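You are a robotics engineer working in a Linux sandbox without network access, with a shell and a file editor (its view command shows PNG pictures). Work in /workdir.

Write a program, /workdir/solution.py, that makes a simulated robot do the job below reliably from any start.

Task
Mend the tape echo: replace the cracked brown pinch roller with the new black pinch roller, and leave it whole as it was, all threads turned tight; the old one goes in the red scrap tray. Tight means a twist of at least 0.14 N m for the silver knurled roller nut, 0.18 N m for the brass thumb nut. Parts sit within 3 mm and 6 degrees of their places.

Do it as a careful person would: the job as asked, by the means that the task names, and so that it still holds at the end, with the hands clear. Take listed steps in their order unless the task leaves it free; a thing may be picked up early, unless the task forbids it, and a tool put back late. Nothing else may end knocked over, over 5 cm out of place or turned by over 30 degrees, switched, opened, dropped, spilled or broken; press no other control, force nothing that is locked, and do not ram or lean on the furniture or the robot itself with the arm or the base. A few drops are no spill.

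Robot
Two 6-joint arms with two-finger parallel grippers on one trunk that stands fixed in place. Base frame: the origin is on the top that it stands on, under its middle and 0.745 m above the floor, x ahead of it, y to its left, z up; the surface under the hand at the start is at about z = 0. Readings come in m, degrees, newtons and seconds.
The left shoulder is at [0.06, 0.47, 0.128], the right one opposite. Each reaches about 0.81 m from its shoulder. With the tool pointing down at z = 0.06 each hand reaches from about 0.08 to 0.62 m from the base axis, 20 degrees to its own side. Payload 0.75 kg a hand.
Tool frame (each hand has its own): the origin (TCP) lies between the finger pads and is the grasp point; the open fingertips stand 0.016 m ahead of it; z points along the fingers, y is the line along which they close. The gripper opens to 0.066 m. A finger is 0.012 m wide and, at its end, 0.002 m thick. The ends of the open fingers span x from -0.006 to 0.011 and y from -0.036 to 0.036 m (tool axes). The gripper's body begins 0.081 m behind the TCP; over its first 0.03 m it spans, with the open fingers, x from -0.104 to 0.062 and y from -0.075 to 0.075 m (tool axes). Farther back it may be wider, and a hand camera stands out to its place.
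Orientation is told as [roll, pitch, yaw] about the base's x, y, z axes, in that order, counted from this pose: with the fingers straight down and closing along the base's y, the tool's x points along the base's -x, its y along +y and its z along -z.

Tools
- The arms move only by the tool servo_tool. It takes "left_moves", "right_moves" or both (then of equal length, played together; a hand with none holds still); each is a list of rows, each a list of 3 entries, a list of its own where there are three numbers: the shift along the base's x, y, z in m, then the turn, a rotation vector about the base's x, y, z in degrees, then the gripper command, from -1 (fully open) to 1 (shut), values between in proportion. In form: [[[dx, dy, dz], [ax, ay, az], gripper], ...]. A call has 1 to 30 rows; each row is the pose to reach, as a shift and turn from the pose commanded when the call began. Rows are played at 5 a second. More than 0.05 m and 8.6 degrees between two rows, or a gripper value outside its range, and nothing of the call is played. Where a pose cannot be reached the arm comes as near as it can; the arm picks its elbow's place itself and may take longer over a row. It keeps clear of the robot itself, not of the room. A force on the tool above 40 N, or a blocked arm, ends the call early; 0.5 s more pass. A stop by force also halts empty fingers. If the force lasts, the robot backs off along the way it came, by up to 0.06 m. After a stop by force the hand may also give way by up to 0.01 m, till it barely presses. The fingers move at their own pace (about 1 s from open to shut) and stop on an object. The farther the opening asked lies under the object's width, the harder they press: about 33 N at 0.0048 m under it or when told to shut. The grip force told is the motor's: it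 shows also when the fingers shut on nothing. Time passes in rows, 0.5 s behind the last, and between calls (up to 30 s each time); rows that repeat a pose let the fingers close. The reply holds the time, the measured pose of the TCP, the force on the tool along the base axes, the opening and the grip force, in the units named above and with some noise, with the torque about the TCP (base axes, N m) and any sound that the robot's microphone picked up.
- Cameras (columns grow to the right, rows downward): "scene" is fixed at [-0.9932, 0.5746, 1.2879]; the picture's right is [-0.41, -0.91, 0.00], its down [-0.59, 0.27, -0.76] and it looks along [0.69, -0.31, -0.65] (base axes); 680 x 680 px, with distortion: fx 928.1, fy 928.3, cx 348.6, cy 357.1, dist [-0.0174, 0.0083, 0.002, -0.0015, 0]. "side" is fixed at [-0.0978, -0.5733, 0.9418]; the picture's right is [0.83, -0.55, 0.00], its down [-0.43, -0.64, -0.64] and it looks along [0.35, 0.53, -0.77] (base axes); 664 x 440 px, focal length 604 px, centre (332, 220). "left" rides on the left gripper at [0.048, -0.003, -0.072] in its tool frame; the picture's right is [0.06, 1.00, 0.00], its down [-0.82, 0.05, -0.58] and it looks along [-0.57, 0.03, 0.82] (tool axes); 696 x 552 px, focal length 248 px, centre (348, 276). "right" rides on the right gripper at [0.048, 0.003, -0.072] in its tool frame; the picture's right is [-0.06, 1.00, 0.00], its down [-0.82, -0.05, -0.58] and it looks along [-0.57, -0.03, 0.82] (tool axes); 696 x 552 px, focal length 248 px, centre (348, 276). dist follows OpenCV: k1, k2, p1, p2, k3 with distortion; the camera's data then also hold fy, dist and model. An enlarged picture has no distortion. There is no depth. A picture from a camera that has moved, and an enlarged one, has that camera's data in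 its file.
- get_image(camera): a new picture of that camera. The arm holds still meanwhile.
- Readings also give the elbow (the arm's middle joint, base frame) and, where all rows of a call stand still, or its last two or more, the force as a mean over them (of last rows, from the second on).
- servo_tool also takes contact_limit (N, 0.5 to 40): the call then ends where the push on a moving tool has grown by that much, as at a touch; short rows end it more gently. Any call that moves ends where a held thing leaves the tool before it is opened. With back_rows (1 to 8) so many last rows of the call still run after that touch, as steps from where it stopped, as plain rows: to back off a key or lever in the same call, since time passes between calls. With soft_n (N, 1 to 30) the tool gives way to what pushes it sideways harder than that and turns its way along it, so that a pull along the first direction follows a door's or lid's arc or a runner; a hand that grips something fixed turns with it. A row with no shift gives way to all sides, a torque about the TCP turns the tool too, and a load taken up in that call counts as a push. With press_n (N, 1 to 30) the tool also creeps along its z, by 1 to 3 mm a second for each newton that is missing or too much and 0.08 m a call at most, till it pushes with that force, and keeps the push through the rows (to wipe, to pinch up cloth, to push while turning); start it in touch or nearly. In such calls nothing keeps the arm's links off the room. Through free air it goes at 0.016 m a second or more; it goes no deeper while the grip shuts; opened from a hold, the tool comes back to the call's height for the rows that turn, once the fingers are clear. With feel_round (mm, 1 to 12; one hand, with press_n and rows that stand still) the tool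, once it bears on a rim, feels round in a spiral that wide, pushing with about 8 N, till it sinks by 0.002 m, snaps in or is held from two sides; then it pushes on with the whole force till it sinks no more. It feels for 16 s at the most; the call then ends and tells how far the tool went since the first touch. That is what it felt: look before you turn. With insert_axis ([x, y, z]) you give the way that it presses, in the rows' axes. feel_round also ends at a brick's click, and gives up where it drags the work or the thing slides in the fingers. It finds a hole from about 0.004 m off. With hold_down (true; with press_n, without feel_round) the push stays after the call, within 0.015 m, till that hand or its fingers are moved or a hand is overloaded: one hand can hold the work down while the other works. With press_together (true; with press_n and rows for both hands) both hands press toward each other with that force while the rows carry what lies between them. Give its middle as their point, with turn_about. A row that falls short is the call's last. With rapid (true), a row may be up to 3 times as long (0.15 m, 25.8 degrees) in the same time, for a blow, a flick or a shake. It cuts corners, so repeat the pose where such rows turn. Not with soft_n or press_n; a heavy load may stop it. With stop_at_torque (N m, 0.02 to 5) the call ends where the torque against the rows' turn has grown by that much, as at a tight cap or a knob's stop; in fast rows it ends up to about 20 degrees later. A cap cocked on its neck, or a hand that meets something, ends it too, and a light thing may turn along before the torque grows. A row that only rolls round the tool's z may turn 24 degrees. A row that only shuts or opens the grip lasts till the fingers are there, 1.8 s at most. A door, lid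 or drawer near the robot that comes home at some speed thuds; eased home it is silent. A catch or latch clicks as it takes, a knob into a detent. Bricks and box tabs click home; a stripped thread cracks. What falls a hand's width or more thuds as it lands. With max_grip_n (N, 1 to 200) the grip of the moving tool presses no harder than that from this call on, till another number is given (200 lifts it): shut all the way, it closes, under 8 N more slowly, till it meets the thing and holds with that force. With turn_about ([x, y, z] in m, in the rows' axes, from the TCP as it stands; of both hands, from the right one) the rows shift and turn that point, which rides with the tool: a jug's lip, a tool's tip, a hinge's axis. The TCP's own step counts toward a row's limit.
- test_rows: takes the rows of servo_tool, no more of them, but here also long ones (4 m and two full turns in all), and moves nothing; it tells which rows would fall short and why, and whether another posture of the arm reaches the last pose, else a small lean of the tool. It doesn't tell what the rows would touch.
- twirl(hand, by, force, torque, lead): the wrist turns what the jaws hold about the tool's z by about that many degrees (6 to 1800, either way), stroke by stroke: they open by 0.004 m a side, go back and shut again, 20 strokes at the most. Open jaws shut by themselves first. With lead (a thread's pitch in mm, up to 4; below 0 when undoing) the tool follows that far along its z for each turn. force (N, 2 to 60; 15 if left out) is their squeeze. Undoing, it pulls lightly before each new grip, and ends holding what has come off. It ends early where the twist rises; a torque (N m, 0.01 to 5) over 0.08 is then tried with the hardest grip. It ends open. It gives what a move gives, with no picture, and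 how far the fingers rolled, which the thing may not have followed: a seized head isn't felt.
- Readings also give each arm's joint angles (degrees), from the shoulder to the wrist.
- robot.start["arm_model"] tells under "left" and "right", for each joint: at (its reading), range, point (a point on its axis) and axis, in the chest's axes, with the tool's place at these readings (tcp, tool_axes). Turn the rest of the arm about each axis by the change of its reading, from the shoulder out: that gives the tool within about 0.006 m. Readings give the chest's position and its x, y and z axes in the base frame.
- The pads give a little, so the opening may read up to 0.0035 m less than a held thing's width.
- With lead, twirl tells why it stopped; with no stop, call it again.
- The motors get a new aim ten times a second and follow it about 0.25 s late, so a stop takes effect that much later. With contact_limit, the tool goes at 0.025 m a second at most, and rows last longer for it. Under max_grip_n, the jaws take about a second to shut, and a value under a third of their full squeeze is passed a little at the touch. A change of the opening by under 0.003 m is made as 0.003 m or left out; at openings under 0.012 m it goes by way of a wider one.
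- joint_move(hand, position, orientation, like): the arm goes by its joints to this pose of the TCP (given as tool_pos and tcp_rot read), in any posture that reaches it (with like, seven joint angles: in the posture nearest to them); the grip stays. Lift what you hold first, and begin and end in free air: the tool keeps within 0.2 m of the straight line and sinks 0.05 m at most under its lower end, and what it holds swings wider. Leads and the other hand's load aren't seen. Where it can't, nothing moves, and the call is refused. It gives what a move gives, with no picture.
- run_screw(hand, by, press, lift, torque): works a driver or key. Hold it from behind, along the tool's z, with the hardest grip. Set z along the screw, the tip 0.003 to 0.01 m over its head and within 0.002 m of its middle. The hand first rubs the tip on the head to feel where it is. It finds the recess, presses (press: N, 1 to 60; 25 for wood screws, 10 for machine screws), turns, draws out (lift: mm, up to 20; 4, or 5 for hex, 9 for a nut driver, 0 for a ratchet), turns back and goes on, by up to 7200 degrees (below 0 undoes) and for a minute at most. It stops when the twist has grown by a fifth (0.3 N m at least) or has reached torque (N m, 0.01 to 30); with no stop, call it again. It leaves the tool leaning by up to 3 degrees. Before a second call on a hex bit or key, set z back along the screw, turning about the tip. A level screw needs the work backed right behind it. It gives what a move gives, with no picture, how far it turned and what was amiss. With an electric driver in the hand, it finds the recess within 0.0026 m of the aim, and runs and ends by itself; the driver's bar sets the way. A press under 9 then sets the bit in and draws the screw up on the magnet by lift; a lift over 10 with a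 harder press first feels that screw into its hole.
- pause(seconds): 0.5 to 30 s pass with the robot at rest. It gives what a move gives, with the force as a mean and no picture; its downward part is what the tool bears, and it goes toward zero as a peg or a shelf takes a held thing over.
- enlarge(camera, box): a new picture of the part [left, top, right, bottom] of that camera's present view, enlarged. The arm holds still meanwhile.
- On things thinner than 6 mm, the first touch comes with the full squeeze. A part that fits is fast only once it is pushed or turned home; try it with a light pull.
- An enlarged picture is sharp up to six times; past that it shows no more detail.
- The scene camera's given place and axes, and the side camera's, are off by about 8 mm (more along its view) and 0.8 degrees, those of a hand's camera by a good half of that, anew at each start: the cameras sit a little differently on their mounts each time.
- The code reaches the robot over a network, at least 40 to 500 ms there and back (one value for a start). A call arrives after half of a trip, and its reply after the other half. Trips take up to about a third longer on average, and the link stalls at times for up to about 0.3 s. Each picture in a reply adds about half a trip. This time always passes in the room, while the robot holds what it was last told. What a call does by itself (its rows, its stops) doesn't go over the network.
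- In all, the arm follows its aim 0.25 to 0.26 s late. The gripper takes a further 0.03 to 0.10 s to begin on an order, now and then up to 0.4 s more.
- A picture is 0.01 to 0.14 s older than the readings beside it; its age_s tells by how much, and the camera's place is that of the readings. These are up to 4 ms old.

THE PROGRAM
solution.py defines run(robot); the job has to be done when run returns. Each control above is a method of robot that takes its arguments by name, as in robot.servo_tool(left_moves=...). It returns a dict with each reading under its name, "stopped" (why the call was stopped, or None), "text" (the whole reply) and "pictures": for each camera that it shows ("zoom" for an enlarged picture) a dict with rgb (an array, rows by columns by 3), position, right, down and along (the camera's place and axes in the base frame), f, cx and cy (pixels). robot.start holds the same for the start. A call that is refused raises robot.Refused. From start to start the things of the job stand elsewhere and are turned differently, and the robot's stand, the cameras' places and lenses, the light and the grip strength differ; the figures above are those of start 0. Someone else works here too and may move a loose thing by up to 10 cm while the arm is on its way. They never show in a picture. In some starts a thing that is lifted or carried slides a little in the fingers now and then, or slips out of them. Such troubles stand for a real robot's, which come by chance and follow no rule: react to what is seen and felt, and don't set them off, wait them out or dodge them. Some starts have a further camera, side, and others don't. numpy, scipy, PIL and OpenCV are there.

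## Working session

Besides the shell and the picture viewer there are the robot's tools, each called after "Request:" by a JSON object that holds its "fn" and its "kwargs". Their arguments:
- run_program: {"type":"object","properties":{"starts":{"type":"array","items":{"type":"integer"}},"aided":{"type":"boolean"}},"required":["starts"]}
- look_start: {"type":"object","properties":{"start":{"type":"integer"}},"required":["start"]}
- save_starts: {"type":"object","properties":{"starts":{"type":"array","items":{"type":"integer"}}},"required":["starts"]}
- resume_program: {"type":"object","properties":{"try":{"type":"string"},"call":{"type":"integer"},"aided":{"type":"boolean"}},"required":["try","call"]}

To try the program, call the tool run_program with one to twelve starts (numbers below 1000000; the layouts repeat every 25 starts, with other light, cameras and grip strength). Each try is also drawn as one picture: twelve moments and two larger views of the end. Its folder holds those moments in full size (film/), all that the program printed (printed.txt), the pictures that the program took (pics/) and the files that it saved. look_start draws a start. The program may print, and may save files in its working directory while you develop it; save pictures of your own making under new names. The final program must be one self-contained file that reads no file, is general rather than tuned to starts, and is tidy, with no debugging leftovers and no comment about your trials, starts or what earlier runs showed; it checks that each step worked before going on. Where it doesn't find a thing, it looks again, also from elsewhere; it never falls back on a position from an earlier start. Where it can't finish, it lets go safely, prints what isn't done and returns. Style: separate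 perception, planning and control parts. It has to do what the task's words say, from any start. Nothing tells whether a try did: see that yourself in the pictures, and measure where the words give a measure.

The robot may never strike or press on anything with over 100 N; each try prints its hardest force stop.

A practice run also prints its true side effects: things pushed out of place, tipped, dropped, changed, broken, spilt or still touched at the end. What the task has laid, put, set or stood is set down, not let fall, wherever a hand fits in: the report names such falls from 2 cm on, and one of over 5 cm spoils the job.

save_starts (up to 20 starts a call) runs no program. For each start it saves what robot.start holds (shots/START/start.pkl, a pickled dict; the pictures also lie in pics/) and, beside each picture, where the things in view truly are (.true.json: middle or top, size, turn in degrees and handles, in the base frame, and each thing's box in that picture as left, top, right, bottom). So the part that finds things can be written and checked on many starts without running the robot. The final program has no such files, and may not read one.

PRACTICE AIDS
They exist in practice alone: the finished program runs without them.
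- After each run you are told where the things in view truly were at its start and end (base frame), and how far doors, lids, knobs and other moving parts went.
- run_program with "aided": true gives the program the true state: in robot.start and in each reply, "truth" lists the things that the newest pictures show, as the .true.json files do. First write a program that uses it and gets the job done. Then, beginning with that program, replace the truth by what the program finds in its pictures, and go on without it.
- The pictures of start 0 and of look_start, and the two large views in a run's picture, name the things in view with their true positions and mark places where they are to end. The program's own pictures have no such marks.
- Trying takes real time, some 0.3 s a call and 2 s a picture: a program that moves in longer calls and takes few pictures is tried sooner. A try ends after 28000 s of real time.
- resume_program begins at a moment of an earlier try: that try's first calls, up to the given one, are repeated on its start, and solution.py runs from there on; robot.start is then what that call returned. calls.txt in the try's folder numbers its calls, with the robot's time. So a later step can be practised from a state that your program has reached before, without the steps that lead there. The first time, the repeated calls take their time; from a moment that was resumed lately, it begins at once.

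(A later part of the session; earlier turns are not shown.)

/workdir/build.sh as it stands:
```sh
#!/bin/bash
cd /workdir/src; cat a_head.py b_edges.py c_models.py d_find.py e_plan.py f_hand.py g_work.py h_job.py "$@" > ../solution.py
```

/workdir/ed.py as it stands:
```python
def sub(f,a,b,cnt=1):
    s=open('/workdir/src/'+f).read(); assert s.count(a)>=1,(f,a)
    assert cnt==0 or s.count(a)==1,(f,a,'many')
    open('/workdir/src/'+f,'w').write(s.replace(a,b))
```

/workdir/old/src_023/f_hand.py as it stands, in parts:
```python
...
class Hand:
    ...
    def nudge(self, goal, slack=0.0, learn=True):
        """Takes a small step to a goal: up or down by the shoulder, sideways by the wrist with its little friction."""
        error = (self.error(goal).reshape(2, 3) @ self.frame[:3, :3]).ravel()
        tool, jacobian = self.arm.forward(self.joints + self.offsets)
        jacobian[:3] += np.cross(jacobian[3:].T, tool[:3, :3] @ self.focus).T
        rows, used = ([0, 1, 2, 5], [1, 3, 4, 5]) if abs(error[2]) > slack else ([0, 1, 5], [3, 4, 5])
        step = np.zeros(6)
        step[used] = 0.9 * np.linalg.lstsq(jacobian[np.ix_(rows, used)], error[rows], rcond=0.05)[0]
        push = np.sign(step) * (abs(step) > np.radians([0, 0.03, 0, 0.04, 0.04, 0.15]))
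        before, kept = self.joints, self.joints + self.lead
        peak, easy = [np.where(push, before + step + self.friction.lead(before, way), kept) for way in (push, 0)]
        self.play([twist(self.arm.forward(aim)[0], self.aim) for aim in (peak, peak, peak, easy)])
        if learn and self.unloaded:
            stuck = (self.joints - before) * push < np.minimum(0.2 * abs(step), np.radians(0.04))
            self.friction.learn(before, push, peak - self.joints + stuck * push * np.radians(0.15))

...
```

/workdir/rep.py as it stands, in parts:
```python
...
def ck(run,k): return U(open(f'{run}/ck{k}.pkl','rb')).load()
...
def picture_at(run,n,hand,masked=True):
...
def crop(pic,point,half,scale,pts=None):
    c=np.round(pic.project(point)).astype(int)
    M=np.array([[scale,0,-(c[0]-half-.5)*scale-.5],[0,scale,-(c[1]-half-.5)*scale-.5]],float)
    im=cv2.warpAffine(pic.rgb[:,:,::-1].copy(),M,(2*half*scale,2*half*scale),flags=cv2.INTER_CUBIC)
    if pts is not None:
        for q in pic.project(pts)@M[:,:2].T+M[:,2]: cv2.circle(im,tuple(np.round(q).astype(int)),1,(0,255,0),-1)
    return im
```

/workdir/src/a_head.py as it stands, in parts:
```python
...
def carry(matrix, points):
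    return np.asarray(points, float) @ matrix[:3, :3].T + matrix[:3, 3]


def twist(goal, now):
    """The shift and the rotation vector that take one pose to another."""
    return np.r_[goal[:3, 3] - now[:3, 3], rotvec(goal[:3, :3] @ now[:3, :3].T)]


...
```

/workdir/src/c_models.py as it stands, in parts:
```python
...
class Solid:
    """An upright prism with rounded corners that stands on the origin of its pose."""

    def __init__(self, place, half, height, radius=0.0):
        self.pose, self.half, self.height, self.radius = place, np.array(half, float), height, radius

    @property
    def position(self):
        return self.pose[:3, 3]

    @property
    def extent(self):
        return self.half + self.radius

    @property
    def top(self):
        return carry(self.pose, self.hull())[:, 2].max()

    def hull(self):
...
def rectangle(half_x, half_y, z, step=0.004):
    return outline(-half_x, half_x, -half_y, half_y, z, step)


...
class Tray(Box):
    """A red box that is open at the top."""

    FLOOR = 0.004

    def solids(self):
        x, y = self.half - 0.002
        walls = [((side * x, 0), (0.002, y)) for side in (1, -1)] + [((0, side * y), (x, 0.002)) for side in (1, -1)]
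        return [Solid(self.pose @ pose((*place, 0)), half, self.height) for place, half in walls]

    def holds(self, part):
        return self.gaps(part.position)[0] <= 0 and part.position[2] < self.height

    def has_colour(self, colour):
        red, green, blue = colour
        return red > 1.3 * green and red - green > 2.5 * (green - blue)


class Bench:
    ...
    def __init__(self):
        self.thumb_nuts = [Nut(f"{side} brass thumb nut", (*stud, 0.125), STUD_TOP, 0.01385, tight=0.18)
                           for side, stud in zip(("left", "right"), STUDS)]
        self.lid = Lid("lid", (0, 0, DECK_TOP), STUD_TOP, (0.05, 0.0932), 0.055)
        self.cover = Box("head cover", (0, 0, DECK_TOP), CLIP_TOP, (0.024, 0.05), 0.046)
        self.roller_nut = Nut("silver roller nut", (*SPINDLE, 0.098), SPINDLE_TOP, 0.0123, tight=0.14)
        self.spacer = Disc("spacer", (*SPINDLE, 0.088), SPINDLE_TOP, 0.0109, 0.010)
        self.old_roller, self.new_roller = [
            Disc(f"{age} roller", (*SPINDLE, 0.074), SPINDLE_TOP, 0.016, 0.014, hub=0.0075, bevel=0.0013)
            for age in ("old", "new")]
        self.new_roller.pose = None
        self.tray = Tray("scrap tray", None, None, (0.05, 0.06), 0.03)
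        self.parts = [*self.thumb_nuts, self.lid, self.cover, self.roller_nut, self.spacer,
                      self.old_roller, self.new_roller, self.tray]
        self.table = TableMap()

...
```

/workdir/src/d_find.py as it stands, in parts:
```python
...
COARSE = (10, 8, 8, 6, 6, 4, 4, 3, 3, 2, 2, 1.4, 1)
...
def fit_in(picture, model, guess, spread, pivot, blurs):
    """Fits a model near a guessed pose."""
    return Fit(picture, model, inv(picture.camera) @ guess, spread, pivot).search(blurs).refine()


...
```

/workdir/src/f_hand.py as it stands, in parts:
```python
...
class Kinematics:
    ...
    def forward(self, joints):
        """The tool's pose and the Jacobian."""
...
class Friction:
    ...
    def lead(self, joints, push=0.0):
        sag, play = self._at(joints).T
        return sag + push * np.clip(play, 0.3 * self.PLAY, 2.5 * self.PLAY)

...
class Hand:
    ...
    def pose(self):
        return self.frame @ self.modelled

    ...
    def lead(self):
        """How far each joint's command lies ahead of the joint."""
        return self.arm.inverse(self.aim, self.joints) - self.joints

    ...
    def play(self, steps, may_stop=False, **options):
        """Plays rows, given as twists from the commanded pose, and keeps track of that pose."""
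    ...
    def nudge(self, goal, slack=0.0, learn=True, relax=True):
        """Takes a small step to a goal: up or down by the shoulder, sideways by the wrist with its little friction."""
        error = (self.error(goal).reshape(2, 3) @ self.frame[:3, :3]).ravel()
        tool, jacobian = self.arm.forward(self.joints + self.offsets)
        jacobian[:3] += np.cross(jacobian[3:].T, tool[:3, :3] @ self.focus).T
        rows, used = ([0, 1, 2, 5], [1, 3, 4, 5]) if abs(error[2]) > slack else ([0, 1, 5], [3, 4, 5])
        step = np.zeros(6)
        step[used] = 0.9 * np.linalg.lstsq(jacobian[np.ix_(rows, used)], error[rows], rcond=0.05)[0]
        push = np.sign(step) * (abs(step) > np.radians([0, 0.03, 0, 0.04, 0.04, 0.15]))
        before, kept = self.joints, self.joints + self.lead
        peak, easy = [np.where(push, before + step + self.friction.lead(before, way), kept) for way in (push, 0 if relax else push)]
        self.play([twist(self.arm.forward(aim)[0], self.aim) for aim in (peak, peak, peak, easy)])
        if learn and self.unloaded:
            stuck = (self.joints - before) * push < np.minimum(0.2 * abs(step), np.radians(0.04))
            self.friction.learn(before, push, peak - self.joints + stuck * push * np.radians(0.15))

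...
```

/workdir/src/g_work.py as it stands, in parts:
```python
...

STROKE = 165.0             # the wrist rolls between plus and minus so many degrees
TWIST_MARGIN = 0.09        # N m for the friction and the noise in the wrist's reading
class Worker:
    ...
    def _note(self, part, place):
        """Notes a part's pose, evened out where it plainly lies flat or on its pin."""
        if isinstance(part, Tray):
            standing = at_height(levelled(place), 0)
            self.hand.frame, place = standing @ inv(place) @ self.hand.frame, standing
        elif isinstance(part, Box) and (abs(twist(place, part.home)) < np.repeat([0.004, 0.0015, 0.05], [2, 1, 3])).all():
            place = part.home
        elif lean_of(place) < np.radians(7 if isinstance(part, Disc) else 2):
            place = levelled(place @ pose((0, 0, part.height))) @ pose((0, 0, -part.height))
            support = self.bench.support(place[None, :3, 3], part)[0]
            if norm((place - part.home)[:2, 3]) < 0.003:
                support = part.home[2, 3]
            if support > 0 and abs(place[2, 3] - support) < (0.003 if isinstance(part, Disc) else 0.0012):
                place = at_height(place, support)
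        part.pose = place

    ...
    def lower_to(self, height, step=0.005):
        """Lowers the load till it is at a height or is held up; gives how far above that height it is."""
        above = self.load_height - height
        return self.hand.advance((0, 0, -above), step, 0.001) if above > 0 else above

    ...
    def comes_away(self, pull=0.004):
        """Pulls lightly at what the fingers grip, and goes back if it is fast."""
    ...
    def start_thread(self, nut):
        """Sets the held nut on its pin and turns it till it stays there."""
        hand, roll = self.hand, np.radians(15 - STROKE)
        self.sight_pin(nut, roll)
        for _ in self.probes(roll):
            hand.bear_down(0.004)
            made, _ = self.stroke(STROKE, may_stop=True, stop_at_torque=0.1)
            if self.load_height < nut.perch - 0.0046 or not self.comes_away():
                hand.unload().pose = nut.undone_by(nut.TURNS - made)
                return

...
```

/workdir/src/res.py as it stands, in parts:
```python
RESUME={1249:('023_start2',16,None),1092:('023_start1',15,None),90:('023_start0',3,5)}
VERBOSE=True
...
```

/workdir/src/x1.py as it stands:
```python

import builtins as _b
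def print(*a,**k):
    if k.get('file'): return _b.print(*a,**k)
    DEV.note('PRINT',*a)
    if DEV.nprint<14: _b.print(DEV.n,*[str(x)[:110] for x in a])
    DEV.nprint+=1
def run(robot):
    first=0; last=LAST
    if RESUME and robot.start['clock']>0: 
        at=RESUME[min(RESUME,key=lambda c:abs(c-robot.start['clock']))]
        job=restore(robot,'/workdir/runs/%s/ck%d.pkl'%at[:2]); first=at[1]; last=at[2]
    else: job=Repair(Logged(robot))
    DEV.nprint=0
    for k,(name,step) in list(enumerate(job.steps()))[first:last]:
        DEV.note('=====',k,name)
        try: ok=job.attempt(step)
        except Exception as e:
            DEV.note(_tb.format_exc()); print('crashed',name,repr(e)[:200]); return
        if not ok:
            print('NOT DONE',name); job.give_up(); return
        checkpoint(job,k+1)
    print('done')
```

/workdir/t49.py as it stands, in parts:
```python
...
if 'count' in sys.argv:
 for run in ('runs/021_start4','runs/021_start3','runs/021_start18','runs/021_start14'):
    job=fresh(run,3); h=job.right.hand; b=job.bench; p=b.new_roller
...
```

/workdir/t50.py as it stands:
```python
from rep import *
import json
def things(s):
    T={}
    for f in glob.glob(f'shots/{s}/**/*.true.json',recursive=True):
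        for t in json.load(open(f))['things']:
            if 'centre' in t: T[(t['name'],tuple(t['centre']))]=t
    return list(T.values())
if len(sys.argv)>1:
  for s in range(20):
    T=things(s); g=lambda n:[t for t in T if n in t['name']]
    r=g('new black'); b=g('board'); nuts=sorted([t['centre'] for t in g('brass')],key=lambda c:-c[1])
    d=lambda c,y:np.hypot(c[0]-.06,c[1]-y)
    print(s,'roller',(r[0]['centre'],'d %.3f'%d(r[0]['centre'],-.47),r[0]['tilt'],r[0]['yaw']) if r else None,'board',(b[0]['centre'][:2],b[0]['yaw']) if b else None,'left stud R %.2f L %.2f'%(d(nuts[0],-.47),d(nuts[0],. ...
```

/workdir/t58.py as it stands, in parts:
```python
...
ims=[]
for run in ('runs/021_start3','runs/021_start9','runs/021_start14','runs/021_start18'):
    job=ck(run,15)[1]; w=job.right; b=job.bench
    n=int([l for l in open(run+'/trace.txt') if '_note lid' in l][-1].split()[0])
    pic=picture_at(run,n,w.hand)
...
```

```bash
cd /workdir && cat > t61.py <<'E'
from rep import *
import re
ims=[]
for run in ['021_start18','021_start3','021_start4','023_start12','023_start16','023_start2','023_start1','021_start9']:
    run='runs/'+run
    tr=open(run+'/trace.txt').read()
    seg=tr[tr.index('===== 9'):tr.index('===== 10')]
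    n=int(re.findall(r'^(\d+) .*fit_in scrap',seg,re.M)[-1]); z=float(re.findall(r'lower_to -4.0: load \(\S+ \S+ (\S+)',seg)[-1])
    job=ck(run,10)[1]; h=job.left.hand; tray=job.bench.tray
    if not hasattr(h.arm,'senses'): h.arm.senses=np.ones(6)
    p=picture_at(run,n,h)
    out=[]
    for t in (None,0.002,0.003,0.004):
        T=Tray("t",None,None,(0.05,0.06),0.03)
        if t: T.face=np.vstack([T.face,rectangle(0.05-t,0.06-t,0.03)])
        f=fit_in(p,T.model,tray.pose,[.003,.003,.008,.05,.05,.05],(0,0,.03),COARSE[4:])
        out.append('%5.1f s%.2f'%(f.state[2]*1e3,f.share))
    print(run,'want %.1f'%(z-4),out)
    ims.append(crop(p,tray.pose[:3,3]+[0,0,.03],125,2,carry(tray.pose,tray.face[::3,:3])))
cv2.imwrite('v1.png',np.vstack([np.hstack(ims[:3]),np.hstack(ims[3:6])]))
E
python3 t61.py
```

```text
runs/021_start18 want 9.4 [' -0.0 s0.84', '  3.1 s0.59', '  4.4 s0.68', '  4.0 s0.49']
runs/021_start3 want 9.3 ['  3.0 s0.70', '  8.1 s0.70', '  9.3 s0.69', '  9.7 s0.45']
runs/021_start4 want 8.3 [' -0.3 s0.88', '  7.0 s0.73', '  8.3 s0.77', '  6.7 s0.47']
runs/023_start12 want 7.9 [' -0.2 s0.86', '  3.9 s0.65', '  3.4 s0.67', '  3.3 s0.58']
runs/023_start16 want 2.7 [' -5.7 s0.81', '  2.0 s0.79', '  3.5 s0.78', ' -2.2 s0.51']
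runs/023_start2 want 6.4 ['  1.7 s0.81', '  5.0 s0.81', '  5.4 s0.65', '  4.8 s0.53']
runs/023_start1 want 4.4 [' -0.0 s0.82', '  3.3 s0.77', '  4.7 s0.68', '  4.2 s0.49']
runs/021_start9 want 4.8 [' -2.0 s0.62', '  1.4 s0.74', '  1.4 s0.64', '  0.2 s0.52']
```

View /workdir/v1.png

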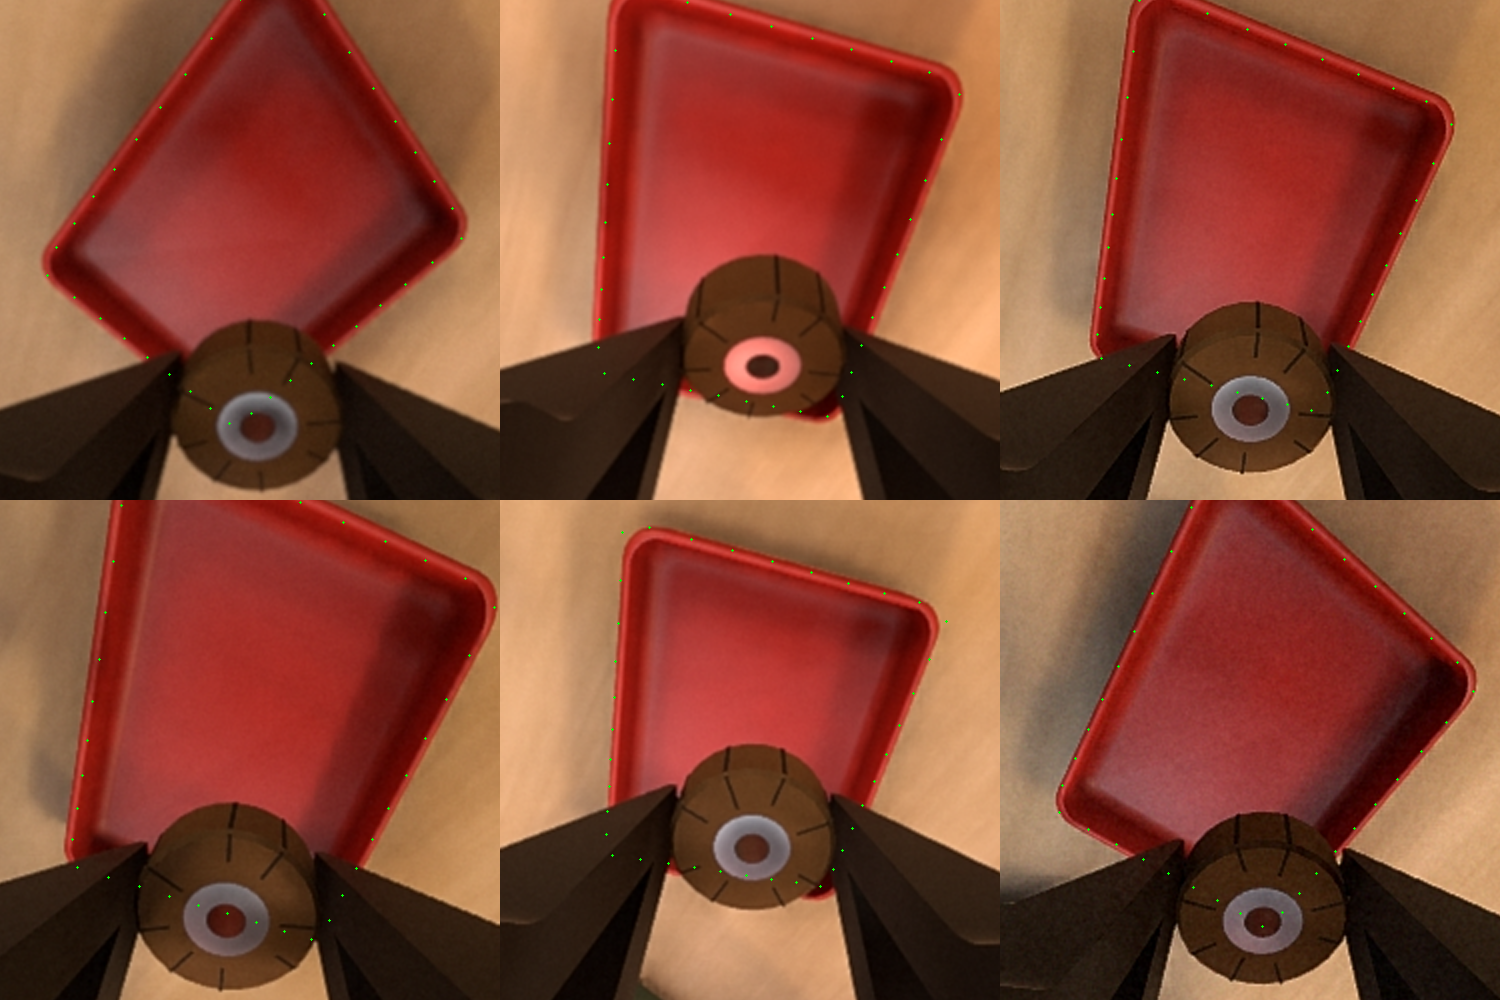

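```bash
cd /workdir && sed -i 's/if t: T.face=np.vstack(\[T.face,rectangle(0.05-t,0.06-t,0.03)\])/if t: T.face=rectangle(0.05-t,0.06-t,0.03)/; s/(None,0.002,0.003,0.004)/(None,0.0015,0.002,0.0025,0.003)/' t61.py && python3 t61.py
```

```text
runs/021_start18 want 9.4 [' -0.0 s0.84', '  5.1 s0.84', '  6.7 s0.84', '  8.4 s0.81', ' 10.1 s0.83']
runs/021_start3 want 9.3 ['  3.0 s0.70', '  8.0 s0.70', '  7.0 s0.84', '  8.9 s0.85', ' 10.5 s0.86']
runs/021_start4 want 8.3 [' -0.3 s0.88', '  5.1 s0.82', '  7.2 s0.86', '  8.9 s0.89', ' 10.8 s0.88']
runs/023_start12 want 7.9 [' -0.2 s0.86', '  4.9 s0.82', '  6.5 s0.82', '  8.0 s0.84', '  9.7 s0.83']
runs/023_start16 want 2.7 [' -5.7 s0.81', ' -0.2 s0.81', '  1.4 s0.80', '  2.7 s0.84', ' -0.9 s0.84']
runs/023_start2 want 6.4 ['  1.7 s0.81', '  6.5 s0.82', '  5.7 s0.77', '  9.7 s0.83', ' 11.3 s0.83']
runs/023_start1 want 4.4 [' -0.0 s0.82', '  5.3 s0.82', '  7.1 s0.82', '  8.9 s0.83', '  8.7 s0.83']
runs/021_start9 want 4.8 [' -2.0 s0.62', '  6.3 s0.76', '  5.8 s0.60', '  7.8 s0.62', '  9.1 s0.65']
```

```bash
cd /workdir && cat > e2.py <<'E'
from ed import sub
sub('c_models.py','''    """A red box that is open at the top."""

    FLOOR = 0.004
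''','''    """A red box that is open at the top. The inner edge of its rim is the one that shows best."""

    FLOOR, WALL = 0.004, 0.0025

    def __init__(self, name, half, height):
        super().__init__(name, None, None, half, height)
        self.face = rectangle(*(self.half - self.WALL), height)
''')
sub('c_models.py','Tray("scrap tray", None, None, (0.05, 0.06), 0.03)','Tray("scrap tray", (0.05, 0.06), 0.03)')
sub('g_work.py','if self.load_height < nut.perch - 0.0046 or not self.comes_away():','if not self.comes_away():')
sub('g_work.py','''    @property
    def load_height(self):
        return (self.hand.pose @ self.hand.held)[2, 3]

''','')
sub('g_work.py','above = self.load_height - height','above = (self.hand.pose @ self.hand.held)[2, 3] - height')
sub('g_work.py','''        elif isinstance(part, Box) and (abs(twist(place, part.home)) < np.repeat([0.004, 0.0015, 0.05], [2, 1, 3])).all():
''','''        elif isinstance(part, Box) and (abs(twist(place, part.home)) < SEATED).all():
''')
sub('g_work.py','''STROKE = 165.0 ''','''# A box that is seen so near its own pose can only be sitting on its pins.
SEATED = np.array([0.004, 0.004, 0.0015, 0.05, 0.05, 0.05])

STROKE = 165.0 ''')
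sub('f_hand.py','''        peak, easy = [np.where(push, before + step + self.friction.lead(before, way), kept) for way in (push, 0 if relax else push)]
        self.play([twist(self.arm.forward(aim)[0], self.aim) for aim in (peak, peak, peak, easy)])
''','''        peak, easy = [np.where(push, before + step + self.friction.lead(before, way), kept) for way in (push, 0)]
        self.play([twist(self.arm.forward(aim)[0], self.aim) for aim in (peak, peak, peak, easy if relax else peak)])
''')
E
python3 e2.py && cat > src/res.py <<'E'
RESUME=None
VERBOSE=True
LAST=None
ATTEMPTS=5
E
./build.sh dev.py res.py x1.py && python3 -c "import solution" && python3 t50.py 1 | head -24
```

```text
0 roller ([0.212, -0.237, 0.017], 'd 0.278', 0, 105.0) board ([0.172, -0.24], -81.0) left stud R 0.54 L 0.45
1 roller ([0.253, -0.448, 0.017], 'd 0.194', 0, -53.0) board ([0.232, -0.421], -105.0) left stud R 0.48 L 0.57
2 roller ([0.295, -0.347, 0.012], 'd 0.265', 23, 110.0) board ([0.245, -0.4], -90.0) left stud R 0.43 L 0.54
3 roller ([0.196, -0.452, 0.014], 'd 0.137', 32, 72.0) board ([0.242, -0.405], -85.0) left stud R 0.43 L 0.64
4 roller ([0.196, -0.458, 0.014], 'd 0.137', 33, -8.0) board ([0.224, -0.414], -103.0) left stud R 0.42 L 0.60
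5 roller ([0.259, -0.389, 0.017], 'd 0.215', 0, -48.0) board ([0.244, -0.351], -116.0) left stud R 0.48 L 0.54
6 roller ([0.21, -0.451, 0.015], 'd 0.151', 36, 107.0) board ([0.244, -0.403], -92.0) left stud R 0.40 L 0.58
7 roller ([0.296, -0.352, 0.013], 'd 0.264', 27, 121.0) board ([0.245, -0.4], -90.0) left stud R 0.44 L 0.58
8 roller ([0.196, -0.348, 0.013], 'd 0.183', 24, 43.0) board ([0.248, -0.392], -91.0) left stud R 0.44 L 0.54
9 roller ([0.217, -0.332, 0.017], 'd 0.209', 0, -130.0) board ([0.189, -0.308], -73.0) left stud R 0.50 L 0.49
10 roller ([0.243, -0.5, 0.015], 'd 0.185', 35, 119.0) board ([0.245, -0.449], -75.0) left stud R 0.44 L 0.70
11 roller ([0.254, -0.443, 0.017], 'd 0.196', 0, -172.0) board ([0.231, -0.407], -101.0) left stud R 0.43 L 0.61
12 roller ([0.228, -0.376, 0.014], 'd 0.193', 32, 113.0) board ([0.26, -0.328], -65.0) left stud R 0.52 L 0.50
13 roller ([0.231, -0.439, 0.017], 'd 0.174', 0, -3.0) board ([0.239, -0.41], -86.0) left stud R 0.45 L 0.60
14 roller ([0.21, -0.42, 0.017], 'd 0.158', 0, 159.0) board ([0.246, -0.414], -99.0) left stud R 0.46 L 0.61
15 roller ([0.24, -0.305, 0.017], 'd 0.244', 0, 38.0) board ([0.196, -0.324], -100.0) left stud R 0.51 L 0.50
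16 roller ([0.293, -0.279, 0.015], 'd 0.301', 37, 43.0) board ([0.245, -0.3], -90.0) left stud R 0.50 L 0.52
17 roller ([0.291, -0.396, 0.013], 'd 0.243', 24, 93.0) board ([0.236, -0.387], -84.0) left stud R 0.40 L 0.58
18 roller ([0.19, -0.421, 0.017], 'd 0.139', 0, -145.0) board ([0.231, -0.403], -88.0) left stud R 0.39 L 0.58
19 roller ([0.222, -0.323, 0.014], 'd 0.219', 31, 50.0) board ([0.243, -0.368], -66.0) left stud R 0.51 L 0.53
```

Request:
{"fn": "run_program", "kwargs": {"starts": [5,7,8,10,11,13,15,17,19,25]}}

```text
start 5: the program ran to its end; ended at 720 s after 381 calls; force stops 0; side effects: none; picture: runs/027_start5/film.png
truly, at the start (base frame, m): tape echo deck middle [0.227, -0.108, 0.069], turned -90.0 degrees; new black pinch roller middle [0.259, -0.389, 0.017], turned -48.0 degrees; green deck lid middle [0.251, -0.107, 0.109], turned -90.0 degrees; brass thumb nut middle [0.251, -0.031, 0.13], turned -90.0 degrees; brass thumb nut middle [0.252, -0.183, 0.131], turned -90.0 degrees; echo scrap top [0.211, 0.135, 0.004], turned -116.0 degrees; yellow tour t-shirt middle [0.357, 0.486, 0.031], its own corners (two of the hem, then the upper outer ends) [[0.368, 0.454, 0.009], [0.375, 0.48, 0.001], [0.443, 0.544, 0.001], [0.257, 0.458, 0.002]], the middle of its top edge [0.34, 0.529, 0.002], 21% lying open; tape echo leaflet middle [0.523, -0.36, 0.133], turned -83.0 degrees; spare part board middle [0.244, -0.351, 0.009], turned -116.0 degrees
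truly, at the end (base frame, m): tape echo deck middle [0.227, -0.108, 0.069], turned -90.0 degrees; new black pinch roller middle [0.259, -0.389, 0.017], turned -48.0 degrees; white spacer collar middle [0.293, -0.077, 0.075], turned -72.0 degrees; green deck lid middle [0.346, -0.581, 0.039], turned -89.0 degrees; silver knurled roller nut middle [0.291, -0.182, 0.076], turned 144.0 degrees; black head cover middle [0.067, -0.147, 0.023], turned -90.0 degrees; brass thumb nut middle [0.168, -0.169, 0.076], turned 85.0 degrees; brass thumb nut middle [0.168, -0.216, 0.076], turned -178.0 degrees; cracked brown pinch roller middle [0.22, 0.006, 0.077], turned -90.0 degrees; echo scrap top [0.211, 0.135, 0.004], turned -116.0 degrees; yellow tour t-shirt middle [0.357, 0.486, 0.031], its own corners (two of the hem, then the upper outer ends) [[0.368, 0.454, 0.009], [0.375, 0.48, 0.001], [0.443, 0.544, 0.001], [0.257, 0.458, 0.002]], the middle of its top edge [0.34, 0.529, 0.002], 21% lying open; spare part board middle [0.244, -0.351, 0.009], turned -116.0 degrees; tape echo leaflet middle [0.523, -0.36, 0.133], turned -83.0 degrees; red scrap tray middle [0.211, 0.135, 0.015], turned -116.0 degrees
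326 Setback: the old roller is not where it was
377 Setback: the left hand has no way to take the old roller
378 Setback: the left hand has no way to take the old roller
379 Setback: the left hand has no way to take the old roller
380 Setback: the left hand has no way to take the old roller
380 NOT DONE put the old roller in the scrap tray

start 7: the program ran to its end; ended at 1580 s after 920 calls; force stops 0; side effects: none; picture: runs/027_start7/film.png
truly, at the start (base frame, m): tape echo deck middle [0.272, -0.15, 0.069], turned -53.0 degrees; new black pinch roller middle [0.296, -0.352, 0.013], turned 121.0 degrees; green deck lid middle [0.291, -0.135, 0.109], turned -53.0 degrees; brass thumb nut middle [0.245, -0.075, 0.13], turned -53.0 degrees; brass thumb nut middle [0.337, -0.196, 0.131], turned -53.0 degrees; echo scrap top [0.278, 0.166, 0.004], turned -62.0 degrees; yellow tour t-shirt middle [0.356, 0.486, 0.031], its own corners (two of the hem, then the upper outer ends) [[0.368, 0.454, 0.009], [0.375, 0.48, 0.001], [0.443, 0.544, 0.001], [0.257, 0.459, 0.002]], the middle of its top edge [0.34, 0.53, 0.002], 21% lying open; spare part board middle [0.245, -0.4, 0.009], turned -90.0 degrees; tape echo leaflet middle [0.542, -0.341, 0.133], turned -91.0 degrees; red scrap tray middle [0.278, 0.166, 0.015], turned -62.0 degrees
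truly, at the end (base frame, m): tape echo deck middle [0.272, -0.15, 0.069], turned -53.0 degrees; new black pinch roller middle [0.306, -0.154, 0.081], turned 148.0 degrees; white spacer collar middle [0.306, -0.154, 0.093], turned -90.0 degrees; green deck lid middle [0.292, -0.136, 0.109], turned -52.0 degrees; silver knurled roller nut middle [0.306, -0.154, 0.104], turned -18.0 degrees; black head cover middle [0.291, -0.135, 0.093], turned -53.0 degrees; brass thumb nut middle [0.245, -0.075, 0.13], turned -16.0 degrees; brass thumb nut middle [0.337, -0.195, 0.131], turned -5.0 degrees; cracked brown pinch roller middle [0.278, 0.165, 0.011], turned -101.0 degrees; echo scrap top [0.278, 0.166, 0.004], turned -62.0 degrees; yellow tour t-shirt middle [0.356, 0.486, 0.031], its own corners (two of the hem, then the upper outer ends) [[0.368, 0.454, 0.009], [0.375, 0.48, 0.001], [0.443, 0.544, 0.001], [0.257, 0.459, 0.002]], the middle of its top edge [0.34, 0.53, 0.002], 21% lying open; spare part board middle [0.245, -0.4, 0.009], turned -90.0 degrees; tape echo leaflet middle [0.542, -0.341, 0.133], turned -91.0 degrees; red scrap tray middle [0.278, 0.166, 0.015], turned -62.0 degrees
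920 done

start 8: the program ran to its end; ended at 1371 s after 828 calls; force stops 0; side effects: none; picture: runs/027_start8/film.png
truly, at the start (base frame, m): tape echo deck middle [0.203, -0.131, 0.069], turned -67.0 degrees; new black pinch roller middle [0.196, -0.348, 0.013], turned 43.0 degrees; green deck lid middle [0.225, -0.122, 0.109], turned -67.0 degrees; brass thumb nut middle [0.196, -0.052, 0.13], turned -67.0 degrees; brass thumb nut middle [0.255, -0.192, 0.131], turned -67.0 degrees; echo scrap top [0.213, 0.156, 0.004], turned -80.0 degrees; yellow tour t-shirt middle [0.357, 0.486, 0.031], its own corners (two of the hem, then the upper outer ends) [[0.368, 0.454, 0.009], [0.375, 0.48, 0.001], [0.443, 0.544, 0.001], [0.257, 0.458, 0.002]], the middle of its top edge [0.34, 0.529, 0.002], 21% lying open; spare part board middle [0.248, -0.392, 0.009], turned -91.0 degrees; tape echo leaflet middle [0.573, -0.33, 0.133], turned -92.0 degrees
truly, at the end (base frame, m): tape echo deck middle [0.203, -0.131, 0.069], turned -67.0 degrees; new black pinch roller middle [0.235, -0.144, 0.081], turned -68.0 degrees; green deck lid middle [0.226, -0.121, 0.109], turned -67.0 degrees; silver knurled roller nut middle [0.235, -0.144, 0.104], turned 9.0 degrees; black head cover middle [0.225, -0.122, 0.093], turned -67.0 degrees; brass thumb nut middle [0.196, -0.052, 0.13], turned -30.0 degrees; brass thumb nut middle [0.255, -0.192, 0.131], turned -29.0 degrees; cracked brown pinch roller middle [0.214, 0.155, 0.011], turned -105.0 degrees; echo scrap top [0.213, 0.156, 0.004], turned -80.0 degrees; yellow tour t-shirt middle [0.357, 0.486, 0.031], its own corners (two of the hem, then the upper outer ends) [[0.368, 0.454, 0.009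], [0.375, 0.48, 0.001], [0.443, 0.544, 0.001], [0.257, 0.458, 0.002]], the middle of its top edge [0.34, 0.529, 0.002], 21% lying open; spare part board middle [0.248, -0.392, 0.009], turned -92.0 degrees; tape echo leaflet middle [0.573, -0.33, 0.133], turned -92.0 degrees; red scrap tray middle [0.213, 0.156, 0.015], turned -80.0 degrees
828 done

start 10: the program ran to its end; ended at 1831 s after 898 calls; force stops 1, the hardest at 100 N; side effects: echo lid is still touched; picture: runs/027_start10/film.png
truly, at the start (base frame, m): tape echo deck middle [0.324, -0.22, 0.069], turned -110.0 degrees; new black pinch roller middle [0.243, -0.5, 0.015], turned 119.0 degrees; green deck lid middle [0.347, -0.229, 0.109], turned -110.0 degrees; brass thumb nut middle [0.373, -0.157, 0.13], turned -110.0 degrees; brass thumb nut middle [0.321, -0.3, 0.131], turned -110.0 degrees; echo scrap top [0.23, 0.077, 0.004], turned -105.0 degrees; yellow tour t-shirt middle [0.356, 0.436, 0.031], its own corners (two of the hem, then the upper outer ends) [[0.368, 0.404, 0.009], [0.375, 0.43, 0.001], [0.443, 0.494, 0.001], [0.257, 0.409, 0.002]], the middle of its top edge [0.34, 0.48, 0.002], 21% lying open; spare part board middle [0.245, -0.449, 0.009], turned -75.0 degrees; tape echo leaflet middle [0.571, -0.393, 0.133], turned -89.0 degrees
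truly, at the end (base frame, m): tape echo deck middle [0.21, -0.17, 0.069], turned -159.0 degrees; new black pinch roller middle [0.197, -0.201, 0.081], turned 157.0 degrees; white spacer collar middle [0.196, -0.202, 0.093], turned -154.0 degrees; green deck lid middle [0.364, -0.26, 0.204], turned -142.0 degrees; silver knurled roller nut middle [0.196, -0.201, 0.104], turned -105.0 degrees; black head cover middle [0.205, -0.141, 0.1], turned -156.0 degrees; brass thumb nut middle [0.134, -0.133, 0.076], turned 67.0 degrees; brass thumb nut middle [0.085, -0.15, 0.076], turned 118.0 degrees; cracked brown pinch roller middle [0.23, 0.078, 0.011], turned -120.0 degrees; echo scrap top [0.232, 0.076, 0.004], turned -105.0 degrees; yellow tour t-shirt middle [0.356, 0.436, 0.031], its own corners (two of the hem, then the upper outer ends) [[0.368, 0.404, 0.009], [0.375, 0.43, 0.001], [0.443, 0.494, 0.001], [0.257, 0.409, 0.002]], the middle of its top edge [0.34, 0.48, 0.002], 21% lying open; tape echo leaflet middle [0.571, -0.393, 0.133], turned -89.0 degrees; spare part board middle [0.245, -0.449, 0.009], turned -75.0 degrees; red scrap tray middle [0.232, 0.076, 0.015], turned -105.0 degrees
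3 Setback: the fingers are not in sight
7 Setback: the fingers are not in sight
463 Setback: stopped in row 1 (right hand): the force on the tool passed its limit at 100 N (the readings are from
547 Setback: the silver roller nut has tipped in the fingers
736 Setback: the lid is not where it was
755 Setback: the lid slipped out of the fingers
804 Setback: the tape echo is not where it was
812 Setback: the tape echo is not in sight
820 Setback: the tape echo is not in sight
820 NOT DONE fit the lid
827 Setback: the tape echo is not in sight
835 Setback: the tape echo is not in sight
843 Setback: the tape echo is not in sight
851 Setback: the tape echo is not in sight

start 11: the program ran to its end; ended at 1703 s after 1022 calls; force stops 0; side effects: none; picture: runs/027_start11/film.png
truly, at the start (base frame, m): tape echo deck middle [0.288, -0.176, 0.069], turned -67.0 degrees; new black pinch roller middle [0.254, -0.443, 0.017], turned -172.0 degrees; green deck lid middle [0.31, -0.166, 0.109], turned -67.0 degrees; brass thumb nut middle [0.28, -0.096, 0.13], turned -67.0 degrees; brass thumb nut middle [0.34, -0.236, 0.131], turned -67.0 degrees; echo scrap top [0.269, 0.139, 0.004], turned -87.0 degrees; yellow tour t-shirt middle [0.357, 0.486, 0.031], its own corners (two of the hem, then the upper outer ends) [[0.368, 0.454, 0.009], [0.375, 0.48, 0.001], [0.443, 0.544, 0.001], [0.257, 0.458, 0.002]], the middle of its top edge [0.34, 0.529, 0.002], 21% lying open; spare part board middle [0.231, -0.407, 0.009], turned -101.0 degrees; tape echo leaflet middle [0.587, -0.411, 0.133], turned -100.0 degrees
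truly, at the end (base frame, m): tape echo deck middle [0.288, -0.175, 0.069], turned -67.0 degrees; new black pinch roller middle [0.32, -0.188, 0.081], turned -109.0 degrees; white spacer collar middle [0.32, -0.188, 0.093], turned -87.0 degrees; green deck lid middle [0.311, -0.165, 0.109], turned -66.0 degrees; silver knurled roller nut middle [0.32, -0.188, 0.104], turned -4.0 degrees; brass thumb nut middle [0.28, -0.096, 0.13], turned -15.0 degrees; brass thumb nut middle [0.34, -0.235, 0.131], turned -31.0 degrees; cracked brown pinch roller middle [0.271, 0.139, 0.011], turned -116.0 degrees; echo scrap top [0.27, 0.137, 0.004], turned -87.0 degrees; yellow tour t-shirt middle [0.357, 0.486, 0.031], its own corners (two of the hem, then the upper outer ends) [[0.368, 0.454, 0.009], [0.375, 0.48, 0.001], [0.443, 0.544, 0.001], [0.257, 0.458, 0.002]], the middle of its top edge [0.34, 0.529, 0.002], 21% lying open; spare part board middle [0.231, -0.406, 0.009], turned -101.0 degrees; tape echo leaflet middle [0.587, -0.411, 0.133], turned -100.0 degrees; red scrap tray middle [0.27, 0.137, 0.015], turned -87.0 degrees
1022 done

start 13: the program ran to its end; ended at 1307 s after 752 calls; force stops 1, the hardest at 43 N; side effects: none; picture: runs/027_start13/film.png
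truly, at the start (base frame, m): tape echo deck middle [0.253, -0.157, 0.069], turned -102.0 degrees; new black pinch roller middle [0.231, -0.439, 0.017], turned -3.0 degrees; green deck lid middle [0.277, -0.162, 0.109], turned -102.0 degrees; brass thumb nut middle [0.293, -0.087, 0.13], turned -102.0 degrees; brass thumb nut middle [0.261, -0.236, 0.131], turned -102.0 degrees; echo scrap top [0.234, 0.099, 0.004], turned -53.0 degrees; tape echo leaflet middle [0.49, -0.378, 0.133], turned -89.0 degrees; yellow tour t-shirt middle [0.357, 0.436, 0.031], its own corners (two of the hem, then the upper outer ends) [[0.368, 0.404, 0.009], [0.375, 0.43, 0.001], [0.443, 0.494, 0.001], [0.257, 0.408, 0.002]], the middle of its top edge [0.34, 0.479, 0.002], 21% lying open; spare part board middle [0.239, -0.41, 0.009], turned -86.0 degrees
truly, at the end (base frame, m): tape echo deck middle [0.253, -0.157, 0.069], turned -102.0 degrees; new black pinch roller middle [0.272, -0.185, 0.081], turned 38.0 degrees; white spacer collar middle [0.271, -0.185, 0.093], turned -112.0 degrees; green deck lid middle [0.278, -0.161, 0.109], turned -102.0 degrees; silver knurled roller nut middle [0.272, -0.185, 0.104], turned -68.0 degrees; black head cover middle [0.277, -0.162, 0.094], turned -103.0 degrees; brass thumb nut middle [0.293, -0.087, 0.13], turned -60.0 degrees; brass thumb nut middle [0.261, -0.236, 0.131], turned -60.0 degrees; cracked brown pinch roller middle [0.234, 0.099, 0.011], turned -98.0 degrees; echo scrap top [0.234, 0.099, 0.004], turned -53.0 degrees; yellow tour t-shirt middle [0.357, 0.436, 0.031], its own corners (two of the hem, then the upper outer ends) [[0.368, 0.404, 0.009], [0.375, 0.43, 0.001], [0.443, 0.494, 0.001], [0.257, 0.408, 0.002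]], the middle of its top edge [0.34, 0.479, 0.002], 21% lying open; tape echo leaflet middle [0.49, -0.378, 0.133], turned -89.0 degrees; spare part board middle [0.239, -0.409, 0.009], turned -86.0 degrees; red scrap tray middle [0.234, 0.099, 0.015], turned -53.0 degrees
752 done

start 15: the program ran to its end; ended at 1559 s after 793 calls; force stops 0; side effects: none; picture: runs/027_start15/film.png
truly, at the start (base frame, m): tape echo deck middle [0.253, -0.074, 0.069], turned -73.0 degrees; new black pinch roller middle [0.24, -0.305, 0.017], turned 38.0 degrees; green deck lid middle [0.276, -0.067, 0.109], turned -73.0 degrees; brass thumb nut middle [0.254, 0.005, 0.13], turned -73.0 degrees; brass thumb nut middle [0.299, -0.14, 0.131], turned -73.0 degrees; echo scrap top [0.24, 0.202, 0.004], turned -86.0 degrees; red scrap tray middle [0.24, 0.202, 0.015], turned -86.0 degrees; spare part board middle [0.196, -0.324, 0.009], turned -100.0 degrees
truly, at the end (base frame, m): tape echo deck middle [0.253, -0.074, 0.069], turned -73.0 degrees; new black pinch roller middle [0.283, -0.09, 0.081], turned 63.0 degrees; white spacer collar middle [0.283, -0.09, 0.093], turned 2.0 degrees; green deck lid middle [0.277, -0.068, 0.109], turned -73.0 degrees; silver knurled roller nut middle [0.283, -0.09, 0.104], turned -16.0 degrees; brass thumb nut middle [0.254, 0.006, 0.13], turned -59.0 degrees; brass thumb nut middle [0.299, -0.14, 0.131], turned -22.0 degrees; cracked brown pinch roller middle [0.236, 0.199, 0.011], turned -107.0 degrees; echo scrap top [0.236, 0.198, 0.004], turned -86.0 degrees; yellow tour t-shirt middle [0.357, 0.536, 0.031], its own corners (two of the hem, then the upper outer ends) [[0.368, 0.504, 0.009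], [0.375, 0.53, 0.001], [0.443, 0.594, 0.001], [0.257, 0.508, 0.002]], the middle of its top edge [0.34, 0.579, 0.002], 21% lying open; spare part board middle [0.195, -0.324, 0.009], turned -100.0 degrees; tape echo leaflet middle [0.572, -0.359, 0.133], turned -98.0 degrees; red scrap tray middle [0.236, 0.198, 0.015], turned -86.0 degrees
614 Setback: the right brass thumb nut slipped out of the fingers
793 done

start 17: the program ran to its end; ended at 1584 s after 769 calls; force stops 0; side effects: none; picture: runs/027_start17/film.png
truly, at the start (base frame, m): tape echo deck middle [0.188, -0.173, 0.069], turned -87.0 degrees; new black pinch roller middle [0.291, -0.396, 0.013], turned 93.0 degrees; green deck lid middle [0.212, -0.172, 0.109], turned -87.0 degrees; brass thumb nut middle [0.207, -0.096, 0.13], turned -87.0 degrees; brass thumb nut middle [0.216, -0.248, 0.131], turned -87.0 degrees; echo scrap top [0.269, 0.164, 0.004], turned -113.0 degrees; yellow tour t-shirt middle [0.356, 0.486, 0.031], its own corners (two of the hem, then the upper outer ends) [[0.368, 0.454, 0.009], [0.375, 0.48, 0.001], [0.443, 0.544, 0.001], [0.257, 0.459, 0.002]], the middle of its top edge [0.34, 0.53, 0.002], 21% lying open; tape echo leaflet middle [0.517, -0.305, 0.133], turned -83.0 degrees; spare part board middle [0.236, -0.387, 0.009], turned -84.0 degrees; red scrap tray middle [0.269, 0.164, 0.015], turned -113.0 degrees
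truly, at the end (base frame, m): tape echo deck middle [0.187, -0.173, 0.069], turned -87.0 degrees; new black pinch roller middle [0.213, -0.196, 0.081], turned 133.0 degrees; green deck lid middle [0.211, -0.173, 0.109], turned -87.0 degrees; black head cover middle [0.211, -0.172, 0.093], turned -87.0 degrees; brass thumb nut middle [0.207, -0.096, 0.13], turned -39.0 degrees; brass thumb nut middle [0.216, -0.248, 0.131], turned -43.0 degrees; cracked brown pinch roller middle [0.268, 0.165, 0.011], turned -63.0 degrees; echo scrap top [0.27, 0.163, 0.004], turned -113.0 degrees; yellow tour t-shirt middle [0.356, 0.486, 0.031], its own corners (two of the hem, then the upper outer ends) [[0.368, 0.454, 0.009], [0.375, 0.48, 0.001], [0.443, 0.544, 0.001], [0.257, 0.459, 0.002]], the middle of its top edge [0.34, 0.53, 0.002], 21% lying open; spare part board middle [0.236, -0.387, 0.009], turned -84.0 degrees; tape echo leaflet middle [0.517, -0.305, 0.133], turned -83.0 degrees; red scrap tray middle [0.27, 0.163, 0.015], turned -113.0 degrees
332 Setback: the new roller is not where it was
535 Setback: the head cover is not in its place
769 done

start 19: the program ran to its end; ended at 2663 s after 1861 calls; force stops 0; side effects: none; picture: runs/027_start19/film.png
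truly, at the start (base frame, m): tape echo deck middle [0.258, -0.091, 0.069], turned -91.0 degrees; new black pinch roller middle [0.222, -0.323, 0.014], turned 50.0 degrees; green deck lid middle [0.282, -0.091, 0.109], turned -91.0 degrees; brass thumb nut middle [0.283, -0.015, 0.13], turned -91.0 degrees; brass thumb nut middle [0.281, -0.167, 0.131], turned -91.0 degrees; echo scrap top [0.261, 0.199, 0.004], turned -115.0 degrees; red scrap tray middle [0.261, 0.199, 0.015], turned -115.0 degrees; spare part board middle [0.243, -0.368, 0.009], turned -66.0 degrees; tape echo leaflet middle [0.527, -0.392, 0.133], turned -77.0 degrees
truly, at the end (base frame, m): tape echo deck middle [0.258, -0.091, 0.069], turned -91.0 degrees; new black pinch roller middle [0.281, -0.115, 0.081], turned -24.0 degrees; green deck lid middle [0.281, -0.092, 0.109], turned -91.0 degrees; silver knurled roller nut middle [0.282, -0.115, 0.104], turned -22.0 degrees; black head cover middle [0.282, -0.091, 0.093], turned -91.0 degrees; brass thumb nut middle [0.283, -0.015, 0.13], turned -98.0 degrees; brass thumb nut middle [0.281, -0.167, 0.131], turned -52.0 degrees; cracked brown pinch roller middle [0.263, 0.2, 0.011], turned -76.0 degrees; echo scrap top [0.261, 0.199, 0.004], turned -115.0 degrees; yellow tour t-shirt middle [0.357, 0.536, 0.031], its own corners (two of the hem, then the upper outer ends) [[0.368, 0.504, 0.009], [0.375, 0.53, 0.001], [0.443, 0.594, 0.001], [0.257, 0.508, 0.002]], the middle of its top edge [0.34, 0.579, 0.002], 21% lying open; tape echo leaflet middle [0.527, -0.392, 0.133], turned -77.0 degrees; spare part board middle [0.243, -0.369, 0.009], turned -66.0 degrees; red scrap tray middle [0.261, 0.199, 0.015], turned -115.0 degrees
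611 Setback: the head cover is not in its place
1232 Setback: the left brass thumb nut does not go on
1389 Setback: the left brass thumb nut has tipped in the fingers
1758 Setback: the left brass thumb nut has tipped in the fingers
1861 done

start 25: the program ran to its end; ended at 1473 s after 864 calls; force stops 0; side effects: none; picture: runs/027_start25/film.png
truly, at the start (base frame, m): tape echo deck middle [0.181, -0.02, 0.069], turned -105.0 degrees; new black pinch roller middle [0.212, -0.237, 0.017], turned 105.0 degrees; green deck lid middle [0.205, -0.027, 0.109], turned -105.0 degrees; brass thumb nut middle [0.224, 0.047, 0.13], turned -105.0 degrees; brass thumb nut middle [0.185, -0.1, 0.131], turned -105.0 degrees; echo scrap top [0.178, 0.313, 0.004], turned -78.0 degrees; red scrap tray middle [0.178, 0.313, 0.015], turned -78.0 degrees; tape echo leaflet middle [0.473, -0.26, 0.133], turned -72.0 degrees; spare part board middle [0.172, -0.24, 0.009], turned -81.0 degrees
truly, at the end (base frame, m): tape echo deck middle [0.181, -0.021, 0.069], turned -105.0 degrees; new black pinch roller middle [0.199, -0.05, 0.081], turned 125.0 degrees; green deck lid middle [0.204, -0.026, 0.109], turned -105.0 degrees; brass thumb nut middle [0.224, 0.046, 0.13], turned -69.0 degrees; brass thumb nut middle [0.185, -0.101, 0.131], turned -63.0 degrees; cracked brown pinch roller middle [0.175, 0.311, 0.011], turned -81.0 degrees; echo scrap top [0.175, 0.312, 0.004], turned -78.0 degrees; red scrap tray middle [0.175, 0.312, 0.015], turned -78.0 degrees; tape echo leaflet middle [0.494, -0.264, 0.133], turned -76.0 degrees; yellow tour t-shirt middle [0.306, 0.636, 0.031], its own corners (two of the hem, then the upper outer ends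) [[0.318, 0.604, 0.009], [0.325, 0.63, 0.001], [0.393, 0.694, 0.001], [0.207, 0.609, 0.002]], the middle of its top edge [0.29, 0.68, 0.002], 21% lying open; spare part board middle [0.172, -0.24, 0.009], turned -81.0 degrees
46 Setback: the tape echo is not where it was
864 done
```

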